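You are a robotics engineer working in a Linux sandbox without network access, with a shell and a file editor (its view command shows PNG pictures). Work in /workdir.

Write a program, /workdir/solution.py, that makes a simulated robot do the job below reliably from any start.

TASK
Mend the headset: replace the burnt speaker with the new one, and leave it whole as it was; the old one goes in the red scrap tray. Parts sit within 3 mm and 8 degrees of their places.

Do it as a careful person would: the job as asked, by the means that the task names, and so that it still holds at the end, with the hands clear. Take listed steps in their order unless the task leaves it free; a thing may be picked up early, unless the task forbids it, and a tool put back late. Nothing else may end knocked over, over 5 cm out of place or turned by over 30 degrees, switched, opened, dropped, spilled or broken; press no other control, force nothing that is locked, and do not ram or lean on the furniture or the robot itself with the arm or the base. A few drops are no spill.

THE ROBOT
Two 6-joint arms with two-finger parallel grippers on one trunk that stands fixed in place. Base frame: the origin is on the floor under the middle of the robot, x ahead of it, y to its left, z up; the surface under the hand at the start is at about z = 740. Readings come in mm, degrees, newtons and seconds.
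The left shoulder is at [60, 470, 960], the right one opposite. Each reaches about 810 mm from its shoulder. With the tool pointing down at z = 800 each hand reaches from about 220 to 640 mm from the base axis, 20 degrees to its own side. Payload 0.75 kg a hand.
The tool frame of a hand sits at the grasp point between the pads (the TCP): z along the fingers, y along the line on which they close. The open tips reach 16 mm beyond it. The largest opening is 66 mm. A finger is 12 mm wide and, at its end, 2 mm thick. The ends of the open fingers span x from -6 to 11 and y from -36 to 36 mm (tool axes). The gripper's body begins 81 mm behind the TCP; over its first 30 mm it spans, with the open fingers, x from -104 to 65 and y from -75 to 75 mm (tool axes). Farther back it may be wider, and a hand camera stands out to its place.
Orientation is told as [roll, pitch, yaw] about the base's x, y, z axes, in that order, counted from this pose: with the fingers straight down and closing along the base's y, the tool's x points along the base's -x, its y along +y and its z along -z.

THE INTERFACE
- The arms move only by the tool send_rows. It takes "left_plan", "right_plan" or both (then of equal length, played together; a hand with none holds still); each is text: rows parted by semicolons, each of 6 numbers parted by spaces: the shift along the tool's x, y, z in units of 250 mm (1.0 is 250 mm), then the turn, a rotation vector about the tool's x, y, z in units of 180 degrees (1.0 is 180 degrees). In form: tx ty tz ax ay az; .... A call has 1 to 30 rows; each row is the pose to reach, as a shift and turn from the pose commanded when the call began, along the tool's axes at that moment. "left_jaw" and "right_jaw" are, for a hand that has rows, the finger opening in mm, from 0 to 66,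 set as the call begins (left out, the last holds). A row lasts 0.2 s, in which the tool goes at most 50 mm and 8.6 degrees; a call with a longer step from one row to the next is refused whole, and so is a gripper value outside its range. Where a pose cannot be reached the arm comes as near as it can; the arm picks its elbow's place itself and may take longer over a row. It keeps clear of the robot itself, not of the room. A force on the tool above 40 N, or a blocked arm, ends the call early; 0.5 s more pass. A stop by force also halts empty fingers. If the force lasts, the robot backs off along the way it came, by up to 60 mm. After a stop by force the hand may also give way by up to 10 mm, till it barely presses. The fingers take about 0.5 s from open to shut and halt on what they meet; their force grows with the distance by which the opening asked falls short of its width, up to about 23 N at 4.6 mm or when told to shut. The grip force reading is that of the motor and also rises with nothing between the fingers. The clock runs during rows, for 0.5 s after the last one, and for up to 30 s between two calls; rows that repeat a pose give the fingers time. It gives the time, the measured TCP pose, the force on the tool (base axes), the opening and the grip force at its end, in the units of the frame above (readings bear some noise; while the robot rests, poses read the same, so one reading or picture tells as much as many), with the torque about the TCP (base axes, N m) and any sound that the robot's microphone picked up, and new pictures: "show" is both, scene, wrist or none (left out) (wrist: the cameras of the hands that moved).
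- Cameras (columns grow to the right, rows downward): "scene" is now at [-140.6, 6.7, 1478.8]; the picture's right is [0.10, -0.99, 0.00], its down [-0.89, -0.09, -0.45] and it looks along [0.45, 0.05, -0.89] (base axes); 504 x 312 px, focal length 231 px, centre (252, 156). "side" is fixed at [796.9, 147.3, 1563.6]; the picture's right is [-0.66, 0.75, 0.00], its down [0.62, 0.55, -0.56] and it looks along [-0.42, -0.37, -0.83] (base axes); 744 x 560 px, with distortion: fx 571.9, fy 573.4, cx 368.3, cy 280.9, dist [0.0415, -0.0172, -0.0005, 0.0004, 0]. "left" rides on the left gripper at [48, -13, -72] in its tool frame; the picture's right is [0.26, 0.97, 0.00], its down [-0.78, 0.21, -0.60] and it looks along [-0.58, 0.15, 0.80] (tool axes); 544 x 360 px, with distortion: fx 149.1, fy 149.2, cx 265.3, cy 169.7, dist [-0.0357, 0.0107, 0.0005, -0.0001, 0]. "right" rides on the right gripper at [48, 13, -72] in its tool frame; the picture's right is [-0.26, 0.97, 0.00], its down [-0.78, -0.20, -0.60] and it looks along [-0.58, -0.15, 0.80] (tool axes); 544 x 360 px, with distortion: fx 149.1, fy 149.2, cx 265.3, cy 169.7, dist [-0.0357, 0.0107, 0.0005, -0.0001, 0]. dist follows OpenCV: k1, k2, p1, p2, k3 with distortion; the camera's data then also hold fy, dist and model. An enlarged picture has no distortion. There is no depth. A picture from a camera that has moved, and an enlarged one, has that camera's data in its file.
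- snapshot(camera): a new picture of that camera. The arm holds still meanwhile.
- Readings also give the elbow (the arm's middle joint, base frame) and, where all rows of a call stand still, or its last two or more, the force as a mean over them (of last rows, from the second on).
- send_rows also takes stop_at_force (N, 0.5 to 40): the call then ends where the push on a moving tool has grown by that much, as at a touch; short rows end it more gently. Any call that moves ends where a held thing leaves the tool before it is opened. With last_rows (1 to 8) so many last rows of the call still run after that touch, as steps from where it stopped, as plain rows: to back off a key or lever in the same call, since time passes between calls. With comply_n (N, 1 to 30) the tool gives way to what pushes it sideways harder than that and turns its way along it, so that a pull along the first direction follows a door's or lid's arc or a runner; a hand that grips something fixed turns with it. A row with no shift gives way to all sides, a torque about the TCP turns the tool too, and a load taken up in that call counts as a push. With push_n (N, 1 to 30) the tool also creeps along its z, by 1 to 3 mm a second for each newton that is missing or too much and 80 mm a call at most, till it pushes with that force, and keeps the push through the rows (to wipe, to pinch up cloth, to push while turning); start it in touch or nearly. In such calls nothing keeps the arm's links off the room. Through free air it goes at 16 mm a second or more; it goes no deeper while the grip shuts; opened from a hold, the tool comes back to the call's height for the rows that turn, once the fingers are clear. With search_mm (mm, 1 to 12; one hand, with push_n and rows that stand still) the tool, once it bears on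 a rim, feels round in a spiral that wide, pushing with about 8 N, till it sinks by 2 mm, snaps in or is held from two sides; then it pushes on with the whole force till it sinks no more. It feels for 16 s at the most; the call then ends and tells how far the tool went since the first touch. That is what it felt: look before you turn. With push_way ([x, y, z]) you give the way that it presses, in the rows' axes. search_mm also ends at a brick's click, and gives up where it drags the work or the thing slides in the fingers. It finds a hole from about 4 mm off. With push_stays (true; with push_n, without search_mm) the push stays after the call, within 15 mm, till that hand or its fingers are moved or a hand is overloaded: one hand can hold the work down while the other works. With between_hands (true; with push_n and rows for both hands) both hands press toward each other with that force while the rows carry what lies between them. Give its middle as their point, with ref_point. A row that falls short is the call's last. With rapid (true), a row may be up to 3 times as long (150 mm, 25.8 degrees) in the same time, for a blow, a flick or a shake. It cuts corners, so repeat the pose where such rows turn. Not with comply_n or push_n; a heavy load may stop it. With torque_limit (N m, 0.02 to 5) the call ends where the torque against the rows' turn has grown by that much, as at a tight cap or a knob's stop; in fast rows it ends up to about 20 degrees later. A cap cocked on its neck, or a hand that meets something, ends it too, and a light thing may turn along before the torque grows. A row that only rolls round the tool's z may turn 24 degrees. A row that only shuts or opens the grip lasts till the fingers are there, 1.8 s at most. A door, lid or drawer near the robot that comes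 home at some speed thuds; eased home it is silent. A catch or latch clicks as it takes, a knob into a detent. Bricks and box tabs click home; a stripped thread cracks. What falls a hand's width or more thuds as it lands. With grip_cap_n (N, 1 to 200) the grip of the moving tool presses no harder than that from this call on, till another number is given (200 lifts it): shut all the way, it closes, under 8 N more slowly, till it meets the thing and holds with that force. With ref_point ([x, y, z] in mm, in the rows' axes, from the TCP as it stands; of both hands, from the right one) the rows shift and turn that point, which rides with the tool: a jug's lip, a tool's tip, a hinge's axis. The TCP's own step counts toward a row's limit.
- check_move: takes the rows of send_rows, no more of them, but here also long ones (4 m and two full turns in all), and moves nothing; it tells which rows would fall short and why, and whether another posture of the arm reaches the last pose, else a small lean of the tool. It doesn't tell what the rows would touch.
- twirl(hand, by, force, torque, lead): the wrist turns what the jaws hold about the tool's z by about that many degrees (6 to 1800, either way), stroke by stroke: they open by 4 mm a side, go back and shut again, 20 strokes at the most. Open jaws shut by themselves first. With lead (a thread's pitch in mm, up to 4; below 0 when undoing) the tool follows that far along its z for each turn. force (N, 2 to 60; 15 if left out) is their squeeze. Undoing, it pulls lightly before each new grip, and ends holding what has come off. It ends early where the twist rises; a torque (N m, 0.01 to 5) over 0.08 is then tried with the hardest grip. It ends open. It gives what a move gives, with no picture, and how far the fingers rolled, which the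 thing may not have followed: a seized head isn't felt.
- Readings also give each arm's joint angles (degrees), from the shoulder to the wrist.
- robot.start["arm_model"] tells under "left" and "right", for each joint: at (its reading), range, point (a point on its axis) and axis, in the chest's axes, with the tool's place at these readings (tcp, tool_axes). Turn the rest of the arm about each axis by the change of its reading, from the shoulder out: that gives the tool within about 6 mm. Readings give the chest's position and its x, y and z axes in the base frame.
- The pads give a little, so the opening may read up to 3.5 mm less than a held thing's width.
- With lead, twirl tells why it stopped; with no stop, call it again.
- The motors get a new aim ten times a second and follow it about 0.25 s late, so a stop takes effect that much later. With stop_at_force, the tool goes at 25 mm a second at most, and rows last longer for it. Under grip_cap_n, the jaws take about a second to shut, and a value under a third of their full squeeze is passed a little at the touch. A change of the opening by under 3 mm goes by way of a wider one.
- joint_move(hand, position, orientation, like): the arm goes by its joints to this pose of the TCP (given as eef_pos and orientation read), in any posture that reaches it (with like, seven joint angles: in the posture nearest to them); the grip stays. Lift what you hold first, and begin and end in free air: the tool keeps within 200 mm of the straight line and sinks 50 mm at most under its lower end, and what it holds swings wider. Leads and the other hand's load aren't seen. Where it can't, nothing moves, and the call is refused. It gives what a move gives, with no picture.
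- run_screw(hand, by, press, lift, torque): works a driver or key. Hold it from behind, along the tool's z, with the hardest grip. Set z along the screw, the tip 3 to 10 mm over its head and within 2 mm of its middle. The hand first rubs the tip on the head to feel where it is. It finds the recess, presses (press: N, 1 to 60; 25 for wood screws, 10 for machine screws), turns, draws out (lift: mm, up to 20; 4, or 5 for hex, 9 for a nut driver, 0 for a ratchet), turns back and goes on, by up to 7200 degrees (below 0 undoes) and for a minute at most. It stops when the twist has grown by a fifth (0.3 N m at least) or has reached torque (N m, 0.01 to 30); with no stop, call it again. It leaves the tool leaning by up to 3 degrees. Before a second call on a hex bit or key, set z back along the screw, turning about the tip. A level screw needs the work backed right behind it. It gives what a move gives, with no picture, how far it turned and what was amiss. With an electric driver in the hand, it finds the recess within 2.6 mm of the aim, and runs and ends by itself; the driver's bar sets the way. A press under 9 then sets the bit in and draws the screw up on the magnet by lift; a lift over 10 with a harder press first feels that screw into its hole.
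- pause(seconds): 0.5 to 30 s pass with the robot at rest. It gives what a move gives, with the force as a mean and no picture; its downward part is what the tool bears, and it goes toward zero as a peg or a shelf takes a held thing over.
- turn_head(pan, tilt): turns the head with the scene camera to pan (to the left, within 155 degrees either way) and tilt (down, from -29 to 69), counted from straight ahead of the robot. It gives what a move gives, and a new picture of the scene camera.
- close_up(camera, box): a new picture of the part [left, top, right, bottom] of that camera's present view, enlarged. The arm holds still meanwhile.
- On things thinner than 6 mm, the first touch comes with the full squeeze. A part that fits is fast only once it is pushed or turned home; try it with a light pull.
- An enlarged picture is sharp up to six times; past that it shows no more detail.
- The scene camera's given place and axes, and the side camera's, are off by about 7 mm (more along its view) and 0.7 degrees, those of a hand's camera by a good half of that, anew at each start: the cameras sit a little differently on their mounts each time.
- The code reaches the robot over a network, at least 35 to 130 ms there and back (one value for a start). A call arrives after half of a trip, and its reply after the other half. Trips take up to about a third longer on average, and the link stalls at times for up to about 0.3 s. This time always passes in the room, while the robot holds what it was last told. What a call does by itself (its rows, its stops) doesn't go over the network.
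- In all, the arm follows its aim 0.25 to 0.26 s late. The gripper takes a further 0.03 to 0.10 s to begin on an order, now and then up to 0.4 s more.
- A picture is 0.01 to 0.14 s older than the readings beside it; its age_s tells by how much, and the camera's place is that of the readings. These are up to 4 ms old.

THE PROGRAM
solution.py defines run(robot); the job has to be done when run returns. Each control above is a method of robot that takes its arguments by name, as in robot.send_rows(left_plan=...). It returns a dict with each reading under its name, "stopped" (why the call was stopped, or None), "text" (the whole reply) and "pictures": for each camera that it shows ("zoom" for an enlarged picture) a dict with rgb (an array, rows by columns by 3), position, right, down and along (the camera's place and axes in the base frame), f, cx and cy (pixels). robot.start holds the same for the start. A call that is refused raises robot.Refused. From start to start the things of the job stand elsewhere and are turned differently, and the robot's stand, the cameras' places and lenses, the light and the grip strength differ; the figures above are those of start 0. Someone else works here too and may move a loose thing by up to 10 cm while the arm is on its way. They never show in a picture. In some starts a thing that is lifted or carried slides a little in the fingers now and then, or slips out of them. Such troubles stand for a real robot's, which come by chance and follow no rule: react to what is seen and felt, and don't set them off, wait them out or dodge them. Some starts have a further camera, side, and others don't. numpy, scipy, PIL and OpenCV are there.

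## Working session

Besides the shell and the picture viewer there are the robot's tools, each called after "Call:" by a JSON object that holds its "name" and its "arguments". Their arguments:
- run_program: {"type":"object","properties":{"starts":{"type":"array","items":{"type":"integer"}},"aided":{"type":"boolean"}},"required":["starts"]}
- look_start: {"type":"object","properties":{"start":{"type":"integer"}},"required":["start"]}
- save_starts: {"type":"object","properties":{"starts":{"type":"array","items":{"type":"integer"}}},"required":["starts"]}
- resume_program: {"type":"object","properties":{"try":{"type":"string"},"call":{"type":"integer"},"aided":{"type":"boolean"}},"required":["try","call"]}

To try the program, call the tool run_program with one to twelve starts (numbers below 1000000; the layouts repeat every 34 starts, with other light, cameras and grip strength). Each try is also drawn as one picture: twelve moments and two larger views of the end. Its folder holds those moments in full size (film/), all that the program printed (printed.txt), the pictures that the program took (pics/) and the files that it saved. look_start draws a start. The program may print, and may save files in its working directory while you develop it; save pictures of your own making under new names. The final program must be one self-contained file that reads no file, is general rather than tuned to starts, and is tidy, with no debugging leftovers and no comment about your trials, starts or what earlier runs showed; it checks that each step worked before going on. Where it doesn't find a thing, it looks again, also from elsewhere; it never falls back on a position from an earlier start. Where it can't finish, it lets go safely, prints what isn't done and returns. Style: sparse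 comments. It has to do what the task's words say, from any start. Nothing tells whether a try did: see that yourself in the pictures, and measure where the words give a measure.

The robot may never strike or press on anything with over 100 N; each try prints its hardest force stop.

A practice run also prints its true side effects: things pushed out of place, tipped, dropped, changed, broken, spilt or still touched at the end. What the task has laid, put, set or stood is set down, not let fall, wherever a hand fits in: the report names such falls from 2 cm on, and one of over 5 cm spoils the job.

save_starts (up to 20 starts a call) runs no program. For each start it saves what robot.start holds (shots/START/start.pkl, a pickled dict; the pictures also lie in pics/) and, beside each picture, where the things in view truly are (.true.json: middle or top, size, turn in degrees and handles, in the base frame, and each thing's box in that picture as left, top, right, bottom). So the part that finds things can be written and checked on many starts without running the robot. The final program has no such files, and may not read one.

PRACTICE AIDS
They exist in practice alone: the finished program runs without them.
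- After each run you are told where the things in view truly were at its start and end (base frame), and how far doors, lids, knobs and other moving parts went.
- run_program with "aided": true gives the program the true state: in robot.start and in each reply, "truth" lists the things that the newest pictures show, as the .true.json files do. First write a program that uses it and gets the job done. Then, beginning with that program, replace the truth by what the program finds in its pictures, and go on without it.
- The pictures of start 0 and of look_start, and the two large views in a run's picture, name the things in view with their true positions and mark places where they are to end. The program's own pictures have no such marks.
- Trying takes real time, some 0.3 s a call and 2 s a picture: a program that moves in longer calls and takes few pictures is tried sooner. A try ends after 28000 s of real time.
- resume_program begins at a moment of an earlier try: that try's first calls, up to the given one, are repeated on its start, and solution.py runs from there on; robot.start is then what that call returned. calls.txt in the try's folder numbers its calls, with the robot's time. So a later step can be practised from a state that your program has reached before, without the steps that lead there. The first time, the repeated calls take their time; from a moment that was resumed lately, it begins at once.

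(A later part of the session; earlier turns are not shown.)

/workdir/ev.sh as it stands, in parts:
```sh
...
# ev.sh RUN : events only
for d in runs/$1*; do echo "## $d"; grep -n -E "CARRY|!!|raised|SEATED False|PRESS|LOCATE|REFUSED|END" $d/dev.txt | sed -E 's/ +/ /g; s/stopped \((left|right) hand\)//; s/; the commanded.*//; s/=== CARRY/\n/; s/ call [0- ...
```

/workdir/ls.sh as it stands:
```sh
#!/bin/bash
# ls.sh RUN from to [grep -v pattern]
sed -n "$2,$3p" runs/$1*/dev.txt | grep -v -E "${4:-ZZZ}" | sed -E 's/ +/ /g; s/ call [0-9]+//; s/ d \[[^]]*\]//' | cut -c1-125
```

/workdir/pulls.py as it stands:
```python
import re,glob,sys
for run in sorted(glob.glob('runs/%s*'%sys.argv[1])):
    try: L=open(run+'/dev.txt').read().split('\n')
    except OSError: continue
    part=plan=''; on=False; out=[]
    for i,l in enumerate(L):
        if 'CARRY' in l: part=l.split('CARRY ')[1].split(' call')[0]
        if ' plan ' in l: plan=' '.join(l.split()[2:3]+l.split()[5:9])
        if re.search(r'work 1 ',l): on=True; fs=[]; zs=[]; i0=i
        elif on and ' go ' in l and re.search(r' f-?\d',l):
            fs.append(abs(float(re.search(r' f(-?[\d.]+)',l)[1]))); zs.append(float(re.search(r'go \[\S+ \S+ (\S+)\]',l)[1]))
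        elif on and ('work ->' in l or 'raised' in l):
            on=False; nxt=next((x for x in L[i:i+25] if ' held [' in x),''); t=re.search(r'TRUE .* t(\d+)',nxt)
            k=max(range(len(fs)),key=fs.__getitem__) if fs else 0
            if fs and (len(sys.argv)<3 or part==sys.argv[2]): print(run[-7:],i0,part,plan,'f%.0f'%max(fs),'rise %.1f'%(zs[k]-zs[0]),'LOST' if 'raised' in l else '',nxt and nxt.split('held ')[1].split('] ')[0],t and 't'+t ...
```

```bash
cd /workdir && cat > ev.py <<'E'
"""ev.py RUN [starts]: compact events"""
import sys,glob,re
for d in sorted(glob.glob('/workdir/runs/%s_*'%sys.argv[1]),key=lambda d:int(d.split('start')[1])):
    if sys.argv[2:] and d.split('start')[1] not in sys.argv[2:]: continue
    out=[];cur=None;pops=0
    for n,l in enumerate(open(d+'/dev.txt'),1):
        if 'CARRY' in l: cur=[re.sub('ear |dust |speaker','',l.split('CARRY')[1].split('call')[0]).strip()+'@%d'%n]; out.append(cur); k=0; continue
        if cur is None: continue
        e=None
        if 'heard' in l:
            e=','.join(re.findall(r'heard: (\w+)',l))
            if e in('pop','snap'): e=None; cur[0]+='*'
        if 'left the tool' in l or 'held thing' in l: e='SLIP'
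        elif 'passed its limit' in l: e='FORCE'
        elif '!!' in l and 'heard' not in l: e='stop'
        elif 'raised' in l and not cur[-1].startswith(l.split()[2][:4]): e=l.split()[2][:4]
        elif 'SEATED False' in l: e='unseated'
        elif 'PRESS' in l: e='press'
        elif 'LOCATE' in l: e='locate'
        elif 'REFUSED' in l: e='refused'
        elif 'FEEL' in l: e='blk'
        elif 'EASED' in l: e='eased'
        elif 'work -> False' in l: e='nogive'
        if e: cur.append('%s:%d'%(e,n))
    print('##',d.split('_')[-1],' '.join(c[0] + ('('+' '.join(c[1:9])+(' ..' if len(c)>9 else '')+')' if len(c)>1 else '') for c in out if len(c)>1 or (c[0].startswith(('pin','pad','screen')) and '*' not in c[0])))
E
python3 ev.py 045
```

```text
## start0 pin@249*(nogive:306 Lost:308 eased:374 blk:418 blk:467 blk:510 blk:570 blk:602 ..) pin@811*(nogive:884 Lost:886 nogive:945 Lost:947 nogive:996 Lost:998) gasket@1329(unseated:1392 unseated:1464) pin@1667*(blk:1777 blk:1852 nogive:1925 press:1929)
## start1 pin@125*(nogive:183 Lost:185 nogive:246 Lost:248) pin@435*(nogive:496 Lost:498) pin@596*(nogive:645 Lost:647) plate@1008(unseated:1144 unseated:1291 unseated:1414 unseated:1539 unseated:1686 unseated:1823) screen@2276*(nogive:2341 press:2345)
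## start3 pin@462*(nogive:509 Lost:511 blk:601) plate@976(unseated:1124 unseated:1286 unseated:1425 unseated:1636 unseated:1796 unseated:1951 unseated:2102 Trou:2103)
## start5 pad@13*(nogive:59 Lost:61 nogive:103 Lost:105) pin@213*(nogive:263 Lost:265) pin@500*(nogive:563 Lost:565) pin@665*(nogive:738 Lost:740 blk:877 blk:918) pin@1413*(nogive:1511 press:1515) pad@1775**(press:1851)
## start7 pad@13*(nogive:66 Lost:68) pin@304*(blk:384 blk:416) pin@578*(nogive:637 Lost:639 nogive:687 Lost:689) plate@1128(unseated:1257 unseated:1411) pad@1886*(press:1949)
## start8 pin@239*(eased:294) pin@466*(nogive:515 Lost:517 nogive:564 Lost:566 blk:683 blk:752) plate@1103(unseated:1260) pin@1505(SLIP:1579 Lost:1581 locate:1585 Lost:1609 locate:1612 Lost:1636 locate:1639 Lost:1696 ..)
## start11 pin@126*(nogive:179 Lost:181 nogive:230 Lost:232 nogive:295 Lost:297) pin@589*(nogive:636 Lost:638 nogive:697 Lost:699 blk:815 blk:843 blk:909 blk:939 ..)
## start13 pin@459*(nogive:506 Lost:508 nogive:555 Lost:557) plate@1011(unseated:1137 unseated:1290) screen@1839*(nogive:1902 press:1906)
## start17 pin@122*(blk:220 blk:261 blk:314 blk:355) pin@392*(eased:448 blk:503 blk:547 blk:593 blk:647 blk:694 blk:748 blk:777 ..)
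## start18 pin@303*(blk:423) gasket@843(unseated:922) plate@983(unseated:1161) pin@1242(blk:1347 blk:1415 blk:1483 nogive:1530 press:1534 nogive:1564 unseated:1571 Lost:1588 ..)
## start24 screen@80*(FORCE:127) pin@425*(nogive:473 Lost:475) pin@1015(blk:1083 blk:1126 blk:1181 blk:1212 blk:1243 blk:1274 blk:1305 blk:1349 ..)
## start27 pin@121*(blk:211 blk:244) pin@479*(nogive:537 Lost:539 nogive:586 Lost:588) new@849(SLIP:875 Lost:877 locate:881 SLIP:919 Lost:922 locate:926 Trou:1009)
```

```bash
cd /workdir && for s in 1 3 7 8 13 18 24 0 5; do echo "# $s"; grep -E "SEATED" runs/045_start$s/dev.txt | sed -E 's/ +/ /g; s/SEATED//' | cut -c1-125 | tail -n +2 | head -4; done; ./ls.sh 045_start1 1035 1145 " [lr] go|zoom|fit PLATE" | cut -c1-110 | head -60
```

```text
# 1
 581.9  True [-0.5 -0.9 779.3] t[0.2 0.1] y-1.2 TRUE [1 1 775] t1 y-93.0 cup [-0.5 -0.9 772.3] t[0.2 0.1] y-1.2
 643.9  False [2.2 1.4 777.1] t[0.6 -0.2] y-1.4 TRUE [2 2 775] t1 y-91.0 cup [-1.1 1.6 771.6] t[0.7 -0.7] y-1.8
 710.6  False [-0.9 -2.0 785.4] t[-0.6 -2.8] y-0.7 TRUE [0 -2 784] t3 y-91.0 cup [-1.0 1.4 771.0] t[0.8 -1.1] y-0.8
 763.2  False [-0.9 0.2 786.6] t[2.9 -0.6] y0.1 TRUE [1 -1 785] t4 y-90.0 cup [-1.9 1.7 770.5] t[1.0 -0.2] y-0.3
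# 3
 517.3  True [0.1 1.5 780.0] t[1.1 0.3] y-0.9 TRUE [0 2 776] t1 y-88.0 cup [0.1 1.7 773.0] t[1.1 0.3] y-0.9
 582.0  False [-4.5 1.5 784.3] t[-0.1 -10.6] y-5.2 TRUE [-4 1 783] t12 y-95.0 cup [-6.0 3.7 772.8] t[1.2 -0.6] y-3.3
 649.4  False [-2.8 -2.0 786.6] t[0.3 -1.8] y-1.7 TRUE [-2 0 785] t2 y-91.0 cup [-2.7 -2.1 771.3] t[0.6 0.0] y-1.3
 704.1  False [-3.5 -0.1 783.5] t[0.4 -6.4] y-3.2 TRUE [-3 0 786] t17 y-91.0 cup [0.0 1.9 771.3] t[0.7 -0.8] y-1.5
# 7
 627.1  True [0.5 2.2 779.5] t[0.6 0.6] y-1.7 TRUE [2 2 776] t0 y-89.0 cup [0.4 2.2 772.5] t[0.6 0.6] y-1.7
 684.6  False [1.3 2.7 777.0] t[0.5 0.3] y-5.2 TRUE [3 2 775] t0 y-95.0 cup [-1.9 3.6 772.2] t[0.4 0.0] y-2.1
 749.4  False [-1.6 2.8 784.7] t[-3.9 -6.8] y-2.1 TRUE [-1 2 783] t12 y-93.0 cup [0.9 1.7 773.7] t[0.7 -0.6] y-1.8
 788.7  True [-1.3 1.2 776.5] t[0.5 -0.1] y-1.4 TRUE [1 2 775] t0 y-91.0 cup [-1.3 1.2 770.5] t[0.5 -0.1] y-1.4
# 8
 616.5  True [-0.8 1.6 778.5] t[1.2 0.1] y-1.3 TRUE [1 1 776] t1 y-89.0 cup [-0.8 1.8 771.5] t[1.2 0.1] y-1.3
 686.0  False [-0.3 -0.9 784.1] t[8.3 -3.6] y-0.1 TRUE [1 0 782] t10 y-90.0 cup [-0.8 -0.1 772.4] t[0.9 0.0] y-1.5
 753.0  True [0.4 -1.1 776.3] t[-0.0 0.1] y0.3 TRUE [1 1 775] t1 y-90.0 cup [0.4 -1.1 770.3] t[-0.0 0.1] y0.3
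# 13
 597.5  True [0.0 1.2 778.5] t[1.3 -0.1] y-1.1 TRUE [0 1 776] t1 y-90.0 cup [0.0 1.4 771.5] t[1.3 -0.1] y-1.1
 660.1  False [1.3 0.5 777.3] t[1.0 -0.1] y-4.3 TRUE [1 1 775] t1 y-94.0 cup [0.9 0.9 771.8] t[0.8 -0.5] y-1.4
 730.6  False [0.3 -0.7 775.9] t[1.0 -0.2] y-3.1 TRUE [2 0 775] t1 y-93.0 cup [-2.1 1.0 771.5] t[0.2 -0.3] y-1.9
 802.6  True [0.5 0.9 776.8] t[0.6 -0.6] y-1.5 TRUE [1 1 775] t1 y-91.0 cup [0.6 1.0 770.8] t[0.6 -0.6] y-1.5
# 18
 492.2  False [-1.4 -2.5 780.5] t[8.9 -3.9] y-0.7 TRUE [0 0 778] t9 y-90.0 cup [-0.8 -1.0 772.6] t[0.0 0.2] y-0.7
 519.9  True [-0.5 -1.0 779.0] t[0.3 -0.2] y-1.0 TRUE [1 1 776] t1 y-90.0 cup [-0.4 -1.0 772.0] t[0.3 -0.2] y-1.0
 597.3  False [-4.7 0.7 782.4] t[-0.2 -8.6] y-4.4 TRUE [-4 1 783] t12 y-94.0 cup [-2.3 1.3 771.3] t[1.4 -0.8] y-2.0
 637.7  True [-0.5 -0.4 777.4] t[0.4 -0.1] y-2.8 TRUE [0 0 775] t0 y-93.0 cup [-0.5 -0.4 771.4] t[0.4 -0.1] y-2.8
# 24
 526.6  True [0.1 1.6 779.4] t[0.5 0.5] y-1.5 TRUE [1 2 776] t0 y-90.0 cup [-0.0 1.6 772.4] t[0.5 0.5] y-1.5
 591.8  True [0.4 -0.5 777.9] t[0.6 0.1] y-2.9 TRUE [1 0 775] t0 y-93.0 cup [0.4 -0.4 771.9] t[0.6 0.1] y-2.9
# 0
 725.2  False [-2.0 -1.7 780.1] t[5.8 -8.8] y-1.6 TRUE [0 0 778] t10 y-91.0 cup [-0.7 -0.5 772.3] t[-0.1 0.2] y-1.4
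 758.2  False [-0.5 -0.4 779.7] t[1.4 -7.3] y-1.7 TRUE [1 1 777] t6 y-85.0 cup [-0.4 -0.4 772.3] t[-0.1 0.1] y-1.5
 787.7  True [-0.2 -0.2 779.6] t[-0.1 0.2] y-1.5 TRUE [1 1 775] t0 y-84.0 cup [-0.2 -0.2 772.6] t[-0.1 0.2] y-1.5
 851.1  True [0.6 1.2 777.2] t[0.2 -0.1] y-1.2 TRUE [2 1 775] t0 y-91.0 cup [0.6 1.2 771.2] t[0.2 -0.1] y-1.2
# 5
 765.5  True [1.6 3.1 781.3] t[0.5 0.6] y-2.7 TRUE [3 4 778] t0 y-93.0 cup [1.5 3.2 774.3] t[0.5 0.6] y-2.7
 811.4  True [0.5 2.7 779.9] t[0.4 0.4] y-3.2 TRUE [2 4 777] t0 y-93.0 cup [0.5 2.7 773.9] t[0.4 0.4] y-3.2
 603.7 look #117 0.76 jump [0.5 0.1 -0.2]
 603.7 fit CUP [1.3 2.0 771.6] t[0.7 -0.6] y-1.2 q0.75
 605.9 held [-0.9 -0.0 -0.8] [5.1 2.2 810.6] t[0.4 -0.8] y-1.3 TRUE [5 2 809] t1 y-91.0
 605.9 fit CUP [0.5 2.0 771.9] t[0.7 -0.6] y-1.4 q0.72
 605.9 CLOSE_IN
 607.1 held [-0.8 -0.1 -1.0] [3.2 2.8 801.8] t[0.9 -0.2] y-1.4 TRUE [3 3 800] t1 y-91.0
 607.1 fit CUP [0.3 1.9 771.9] t[0.7 -0.6] y-1.5 q0.82
 608.2 l glide [-1.8 -0.7 -5.5] miss [-0.6 -0.4 0.0] at [0.7 2.2 795.3]
 609.0 l glide [-0.7 0.2 -5.0] miss [0.4 -0.2 -0.1] at [0.4 2.2 790.2]
 609.0 held [-0.7 -0.1 -1.1] [0.6 1.7 791.2] t[0.9 -0.0] y-1.3 TRUE [1 2 789] t1 y-91.0
 609.0 fit CUP [-0.2 1.9 771.9] t[0.7 -0.6] y-1.5 q0.72
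 610.0 l glide [-0.0 -0.0 -3.0] miss [-0.2 0.2 0.1] at [0.2 2.4 787.3]
 610.8 l glide [-0.0 -0.0 -2.4] miss [-0.2 -0.1 0.4] at [0.0 2.3 785.3]
 611.6 l glide [-0.0 -0.0 -2.5] miss [-0.0 -1.2 1.7] at [0.0 1.1 784.5]
 612.3 l glide [-0.0 -0.0 -2.3] miss [-0.5 -0.5 1.1] at [-0.5 0.6 783.3]
 613.1 l glide [-0.0 -0.0 -2.7] miss [0.0 0.2 1.9] at [-0.5 0.8 782.5]
 613.1 lowered, short 7.3
 613.1 held [-1.1 -0.1 -1.2] [-0.2 -0.0 784.1] t[-3.9 -2.7] y-1.5 TRUE [0 0 782] t5 y-92.0
 613.1 fit CUP [0.0 1.8 771.8] t[0.7 -0.6] y-1.5 q0.78
 615.8 held [-1.2 -0.0 -1.0] [-0.6 1.0 812.5] t[-4.1 -3.0] y-1.2 TRUE [-1 1 811] t5 y-91.0
 615.8 fit CUP [0.3 2.0 771.9] t[0.7 -0.6] y-1.5 q0.77
 615.8 CLOSE_IN
 617.8 held [-1.2 -0.0 -1.0] [3.1 1.5 802.0] t[0.5 -0.6] y-1.5 TRUE [3 2 800] t1 y-91.0
 617.8 fit CUP [0.3 2.5 771.9] t[0.7 -0.6] y-1.4 q0.47
 618.9 l glide [-1.7 0.8 -5.9] miss [0.5 0.6 1.3] at [1.5 3.9 796.6]
 619.7 l glide [-1.8 -0.9 -6.3] miss [-0.7 -0.1 -1.0] at [-0.9 2.8 789.2]
 619.7 held [-1.1 -0.1 -1.1] [-0.4 2.0 790.2] t[0.6 -0.5] y-1.4 TRUE [0 2 788] t1 y-91.0
 619.7 fit CUP [0.2 1.6 771.9] t[0.7 -0.6] y-1.5 q0.84
 620.7 l glide [-0.0 -0.0 -2.8] miss [-0.2 0.4 0.1] at [-1.1 3.2 786.5]
 621.5 l glide [-0.0 -0.0 -2.8] miss [0.0 0.1 1.7] at [-1.1 3.4 785.4]
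 622.3 l glide [-0.0 -0.0 -2.6] miss [-0.3 0.3 0.8] at [-1.4 3.7 783.7]
 623.0 l glide [-0.0 -0.0 -2.8] miss [0.5 -0.7 1.3] at [-0.9 2.9 782.1]
 623.8 l glide [-0.0 -0.0 -2.3] miss [0.3 -0.5 1.5] at [-0.6 2.4 781.3]
 623.8 lowered, short 6.2
 623.8 held [-1.4 -0.1 -1.7] [-0.4 1.4 783.1] t[-7.2 -4.4] y-1.9 TRUE [0 2 781] t9 y-92.0
 623.8 fit CUP [-0.0 1.7 771.8] t[0.7 -0.6] y-1.5 q0.91
 626.5 held [-1.4 -0.0 -1.7] [0.2 1.7 812.2] t[-3.0 -2.9] y-1.4 TRUE [0 2 810] t4 y-92.0
 626.5 fit CUP [0.2 1.6 771.8] t[0.7 -0.6] y-1.9 q0.59
 626.5 CLOSE_IN
 628.6 held [-1.3 -0.1 -1.7] [3.1 3.3 800.4] t[0.7 -0.4] y-2.0 TRUE [3 3 798] t1 y-92.0
 628.6 fit CUP [0.4 2.2 771.8] t[0.7 -0.6] y-1.9 q0.56
 629.6 l glide [-1.7 -0.5 -4.5] miss [-0.0 -0.8 1.7] at [0.9 2.9 796.3]
 630.4 l glide [-1.2 0.4 -6.7] miss [0.5 0.2 0.2] at [0.3 3.5 789.8]
 630.4 held [-1.4 -0.0 -1.7] [0.7 2.3 791.5] t[0.5 -0.5] y-2.0 TRUE [1 3 789] t1 y-92.0
 630.4 fit CUP [0.1 1.4 771.8] t[0.7 -0.6] y-1.9 q0.65
 632.3 held [-1.4 -0.1 -1.7] [3.4 1.8 802.6] t[0.5 -0.9] y-2.0 TRUE [4 2 801] t1 y-92.0
 632.3 fit CUP [0.1 0.8 771.8] t[0.7 -0.6] y-1.8 q0.69
 633.4 l glide [-2.6 -0.6 -6.8] miss [-0.9 0.5 -0.8] at [-0.3 2.9 793.7]
 634.1 l glide [-0.3 -1.0 -4.2] miss [-0.1 0.3 0.6] at [-0.6 2.1 790.1]
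 634.1 held [-1.4 -0.0 -1.7] [-0.3 1.2 791.6] t[0.6 -0.9] y-2.1 TRUE [0 1 790] t1 y-92.0
 634.1 fit CUP [0.3 1.5 771.8] t[0.7 -0.6] y-1.8 q0.88
 635.1 l glide [-0.0 -0.0 -2.5] miss [-0.1 -0.1 0.0] at [-0.7 2.0 787.6]
 635.9 l glide [-0.0 -0.0 -2.6] miss [0.2 -0.6 0.9] at [-0.5 1.4 785.9]
 636.6 l glide [-0.0 -0.0 -2.8] miss [-0.1 -0.0 1.3] at [-0.6 1.4 784.4]
 637.4 l glide [-0.0 -0.0 -2.5] miss [0.5 -0.5 1.6] at [-0.1 0.9 783.5]
 638.2 l glide [-0.0 -0.0 -3.0] miss [0.6 -0.5 0.9] at [0.5 0.4 781.5]
 638.2 lowered, short 6.9
 638.2 held [-0.7 -0.0 -2.1] [0.4 0.0 783.6] t[9.8 3.7] y-1.9 TRUE [1 0 782] t10 y-92.0
 638.2 fit CUP [-0.1 1.6 771.7] t[0.7 -0.6] y-1.8 q0.61
 640.8 grip 59 -> 59.2
```

```bash
cd /workdir && ./ls.sh 045_start1 162 183 | cut -c1-80; ./ls.sh 045_start1 285 312 "zoom|fit|look" | cut -c1-80; python3 pulls.py 045 pin | awk '{print $1,$4,$6,$8,$9,$11,$NF}' | sed 's/_*start//' | tr '\n' ';'
```

```text
 111.6 l glide [-0.0 -0.0 -2.0] miss [-0.1 -0.0 -0.4] at [22.9 23.2 776.7]
 112.4 l glide [-0.0 -0.0 -1.7] miss [0.1 -0.3 -0.5] at [23.0 22.9 774.5]
 112.4 lowered, short -0.5
 114.6 grip 0 -> 7.8
 114.6 work 1 20
 115.4 l go [23.1 22.9 775.5] miss [0.1 0.1 -1.3] f-1.0 F[2 -3 -4]
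 116.2 l go [23.1 22.9 776.0] miss [-0.0 0.1 -1.4] f-2.3 F[3 -3 -4]
 117.0 l go [23.1 22.9 776.4] miss [-0.1 0.1 -1.1] f-3.7 F[2 -3 -5]
 117.7 l go [23.1 22.9 777.1] miss [0.0 0.0 -0.6] f-4.8 F[3 -4 -5]
 118.5 l go [23.1 22.9 778.3] miss [0.0 0.1 -0.7] f-5.4 F[4 -4 -6]
 119.2 l go [23.1 22.9 779.4] miss [-0.0 -0.3 -0.6] f-6.1 F[1 -2 -6]
 120.0 l go [23.1 22.9 780.6] miss [-0.1 -0.3 -0.6] f-6.7 F[0 0 -8]
 120.8 l go [23.1 22.9 781.8] miss [0.1 -0.4 -0.6] f-7.3 F[4 -4 -7]
 121.5 l go [23.1 22.9 783.0] miss [0.1 -0.6 -1.3] f-7.9 F[6 -6 -7]
 122.3 l go [23.1 23.0 783.5] miss [0.1 -0.7 -1.4] f-9.2 F[3 -3 -8]
 123.1 l go [22.7 23.6 783.9] miss [0.6 -1.3 -1.4] f-10.6 F[5 -5 -8]
 123.8 l go [22.3 24.1 784.3] miss [1.1 -1.8 -2.0] f-12.0 F[6 -8 -8]
 124.6 l go [21.7 25.0 784.1] miss [1.7 -2.5 -2.5] f-14.0 F[8 -9 -7]
 125.4 l go [21.0 26.0 783.4] miss [2.4 -3.5 -3.2] f-16.5 F[9 -10 -6]
 126.1 l go [20.0 27.3 782.0] miss [3.2 -4.8 -1.6] f-19.7 F[9 -9 -7]
 127.0 l go [23.1 22.9 780.4] miss [0.4 0.0 0.6] f0.0 
 127.0 work -> False
 187.2 l go [23.3 22.7 787.2] miss [0.2 -0.4 -0.9] f-4.1 F[3 -4 -7]
 187.9 l go [23.3 22.7 788.1] miss [0.3 -0.5 -1.5] f-5.0 F[4 -6 -6]
 188.7 l go [23.3 22.7 788.4] miss [0.1 -0.4 -1.3] f-6.5 F[4 -6 -7]
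 189.4 l go [23.3 22.7 788.9] miss [-0.0 -0.8 -1.1] f-7.8 F[3 -4 -7]
 190.2 !! heard: pop
 190.2 l go [23.3 22.7 789.6] miss [1.2 -2.1 10.8] f-8.9 F[1 0 -2]
 191.0 l go [23.3 22.7 800.4] miss [-0.8 -0.0 -0.2] f0.0 
 191.0 work -> True
 192.6 l go [22.4 22.6 805.3] miss [-0.3 -0.2 -1.4] 
 192.6 INSERT
 193.3 l go [22.1 22.5 809.8] miss [0.2 -0.3 -0.0] 
 194.6 l go [82.6 41.4 809.8] miss [0.9 0.5 -0.9] 
 195.8 l go [139.5 58.0 809.8] miss [-0.5 0.4 -1.4] 
 196.6 l go [139.5 58.0 800.0] miss [-0.2 0.5 0.6] 
 196.6 held [1.2 0.2 3.2] [140.0 60.2 796.0] t[1.5 -0.6] y70.2 TRUE [139 61 795]
 196.6 CLOSE_IN
 198.1 l go [140.0 57.7 799.8] miss [-2.6 0.9 -3.7] 
 198.9 l go [137.5 57.0 790.8] miss [0.2 0.3 -0.4] 
 198.9 held [1.3 0.2 3.1] [137.7 56.9 786.9] t[0.5 -0.1] y70.1 TRUE [137 58 786]
 200.0 l glide [-1.9 -1.3 -5.6] miss [-0.3 -0.7 0.2] at [135.5 55.3 785.1]
0 right 50 23 f9 6.2 t8;0 left -50 23 f19 10.4 None;0 left -50 24 f19 12.8 t17;0 right 20 29 f4 11.8 t3;0 left -51 32 f17 6.0 None;0 left -50 32 f17 6.0 None;0 left -51 30 f20 4.9 None;0 left -50 32 f5 3.5 t3;1 left -120 25 f20 6.5 None;1 left -120 24 f18 9.8 None;1 left -120 24 f9 8.3 t1;1 left -50 19 f7 10.4 t8;1 left -120 19 f18 10.2 None;1 left -120 19 f8 11.1 t4;1 left -50 20 f20 8.1 None;1 left -50 19 f9 6.6 t8;11 left -110 21 f16 6.6 None;11 left -110 28 f19 7.0 None;11 left -110 27 f18 9.6 None;11 left -110 27 f4 2.7 t0;11 left -50 20 f8 12.6 t7;11 left -120 27 f9 11.4 t0;11 left -50 23 f18 8.4 None;11 left -50 19 f18 4.8 None;11 left -50 19 f7 4.9 t6;13 left -120 24 f9 8.2 t0;13 left -40 24 f7 8.5 t9;13 left 20 24 f9 10.2 t1;13 left -50 20 f19 5.6 None;13 left -50 19 f19 5.1 None;13 left -50 19 f9 6.4 t5;17 left -120 21 f9 11.5 t0;17 left -50 20 f8 9.1 t8;18 left -130 19 f8 10.9 t1;18 left -50 16 f5 11.8 t1;18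 left -130 3 f9 10.3 t1;18 left -50 7 f9 8.1 t2;24 left -129 19 f9 8.0 t0;24 left -50 19 f6 11.6 t8;24 left -130 7 f6 7.1 t0;24 left -50 11 f18 8.3 None;24 left -50 11 f8 5.8 t3;27 left -120 23 f9 8.0 t1;27 left -50 20 f6 9.6 t2;27 left -120 11 f9 12.2 t1;27 left -50 15 f18 4.2 None;27 left -50 15 f19 4.0 None;27 left -50 15 f8 4.1 t2;3 left -130 20 f7 10.4 t0;3 left -40 20 f7 9.9 t2;3 left -130 7 f9 9.6 t1;3 left -50 11 f19 5.4 None;3 left -50 7 f6 5.5 t4;5 left -120 19 f19 14.3 None;5 left -120 19 f5 5.3 t1;5 left -40 24 f7 15.4 t9;5 left -120 11 f19 11.0 None;5 left 20 20 f6 11.1 t1;5 left -50 16 f19 9.1 None;5 left -50 15 f5 6.6 t3;7 left -120 19 f8 9.2 t1;7 left -40 23 f7 10.5 t8;7 left -120 11 f9 10.1 t2;7 left -50 19 f18 6.0 None;7 left -50 19 f20 4.5 None;7 left -50 19 f8 4.1 t1;8 left -120 21 f9 8.4 t0;8 left -50 19 f7 8.6 t8;8 right 20 25 f7 10.3 t2;8 left -50 20 f18 6.9 None;8 left -50 19 f17 5.4 None;8 left -50 24 f11 5.9 t4;
```

```bash
cd /workdir && python3 ins.py 045 | grep -E "start(17|11|27|_0|0)|_start[035]" | grep RACK | awk '$(NF-10)>4 || 1' | cut -c1-130 | grep -E "short +([5-9]|1[0-9])" | head -40; grep FEEL runs/045_start{17,11,0}/dev.txt | sed -E 's/.*start([0-9]+).*FEEL/\1/' | tr '\n' ' '
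```

```text
_start0 #48 RACK before [0.1 0.3 3.5] contact [-0.2 0.2] short  8.1 after [2.3 0.2 -2.6] tilt 2 [133 177 771]
_start0 #55 RACK before [3.4 0.5 3.6] contact [2.9 0.9] short  8.1 after [3.0 0.3 -2.4] tilt 5 [136 176 771]
_start0 #61 RACK before [2.7 -0.3 3.7] contact [2.8 0.1] short  9.4 after [1.6 -0.5 -2.2] tilt 21 [137 174 772]
_start0 #69 RACK before [2.3 -0.2 1.4] contact [1.2 -0.1] short  9.0 after [4.2 -0.2 -2.1] tilt 20 [138 174 772]
_start0 #73 RACK before [6.3 1.5 1.6] contact [5.9 2.1] short  7.6 after [2.4 0.8 -2.6] tilt 19 [137 176 771]
_start0 #79 RACK before [2.9 -1.1 2.8] contact [2.8 -0.9] short  7.6 after [4.4 -0.5 -3.6] tilt 18 [135 175 771]
start11 #95 RACK before [3.2 0.2 2.6] contact [4.3 -0.1] short 11.6 after [3.5 0.1 0.6] tilt 1 [137 94 772]
start11 #105 RACK before [-1.0 -0.7 2.4] contact [-1.3 -0.7] short  5.1 after [-1.0 -0.3 -5.6] tilt 0 [134 97 766]
start11 #109 RACK before [4.1 0.4 2.3] contact [5.8 0.0] short 11.7 after [6.4 0.3 0.9] tilt 6 [138 93 772]
start11 #118 RACK before [2.6 -0.9 3.1] contact [3.9 -0.5] short 11.5 after [4.6 -0.7 0.9] tilt 4 [137 93 772]
start11 #123 RACK before [0.9 0.8 2.5] contact [1.0 0.9] short 10.4 after [0.3 0.3 -0.7] tilt 0 [135 96 771]
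start11 #127 RACK before [-1.9 0.8 1.9] contact [-1.7 0.4] short  5.0 after [0.3 0.3 -5.3] tilt 5 [134 97 766]
start17 #26 RACK before [1.1 0.5 3.2] contact [0.6 -0.1] short 10.1 after [2.3 0.6 -0.9] tilt 2 [135 135 771]
start17 #32 RACK before [0.9 0.7 3.1] contact [-0.2 -0.9] short  9.4 after [0.4 0.4 -1.1] tilt 10 [135 135 771]
start17 #40 RACK before [1.2 0.6 3.9] contact [0.1 -0.5] short  8.9 after [0.3 0.3 -1.4] tilt 2 [135 136 771]
start17 #46 RACK before [2.5 0.5 2.9] contact [1.3 -0.2] short 10.4 after [2.3 0.4 -0.2] tilt 3 [135 135 772]
start17 #65 RACK before [0.4 0.7 2.9] contact [-0.2 -0.4] short  9.1 after [0.1 0.1 -1.5] tilt 8 [135 176 770]
start17 #71 RACK before [2.1 0.7 3.5] contact [1.1 -0.0] short  9.5 after [1.9 0.4 -0.8] tilt 6 [135 175 771]
start17 #77 RACK before [2.0 1.1 3.8] contact [0.5 -0.4] short  9.1 after [3.2 0.4 -1.3] tilt 5 [135 175 772]
start17 #84 RACK before [5.6 1.0 3.4] contact [3.2 -0.4] short  9.9 after [7.3 0.6 -1.1] tilt 5 [137 172 772]
start17 #90 RACK before [3.0 1.3 3.4] contact [1.3 -0.1] short  9.8 after [2.9 0.7 -0.6] tilt 11 [136 175 772]
start17 #97 RACK before [2.1 -0.3 3.6] contact [0.4 -1.5] short  8.3 after [0.8 -0.1 -2.2] tilt 5 [135 177 770]
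start17 #101 RACK before [5.8 1.5 2.6] contact [4.4 1.0] short 10.7 after [6.0 1.2 0.1] tilt 6 [138 173 772]
start17 #110 RACK before [-1.8 0.5 3.4] contact [-3.7 -0.4] short 10.9 after [-1.7 0.2 0.1] tilt 6 [134 179 772]
start27 #24 RACK before [0.8 0.1 4.0] contact [0.5 -0.1] short  8.5 after [0.4 0.3 -1.2] tilt 6 [135 56 771]
start27 #28 RACK before [2.3 0.0 1.8] contact [0.9 -0.6] short  8.7 after [0.8 0.0 -2.3] tilt 11 [135 56 771]
_start3 #70 RACK before [-0.1 -0.5 2.1] contact [0.5 -0.2] short  8.1 after [0.6 -0.4 -2.8] tilt 1 [134 137 770]
_start5 #98 RACK before [0.2 1.1 2.0] contact [0.2 0.3] short  9.0 after [1.0 1.1 -5.3] tilt 5 [134 137 765]
_start5 #104 RACK before [3.0 1.7 2.8] contact [4.5 0.9] short 11.5 after [3.6 1.4 0.6] tilt 4 [138 135 772]
17 [-0.2 0.3 0.0] 17 [-0.3 0.5 0.0] 17 [-0.6 1.1 0.0] 17 [0.1 -0.1 -0.0] 17 [-0.5 1.0 0.0] 17 [-0.3 0.6 0.0] 17 [-1.4 2.5 0.0] 17 [-1.0 1.8 0.0] 17 [-0.4 0.8 0.0] 17 [-1.6 2.8 0.0] 17 [0.7 -1.2 -0.0] 17 [0.7 -1.1 -0.0] 11 [-2.7 1.7 0.0] 11 [0.7 -0.4 -0.0] 11 [-2.7 1.7 0.0] 11 [0.8 -0.5 -0.0] 11 [-2.7 1.7 0.0] 11 [0.8 -0.5 -0.0] 11 [-0.2 0.1 0.0] 11 [-2.7 1.7 0.0] 0 [-2.9 1.4 0.0] 0 [-2.6 1.3 0.0] 0 [-2.0 1.0 0.0] 0 [-1.5 0.8 0.0] 0 [-2.8 1.5 0.0] 0 [-2.8 1.5 0.0] 0 [0.6 -0.6 -0.0] 0 [-0.9 0.9 0.0] 
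```

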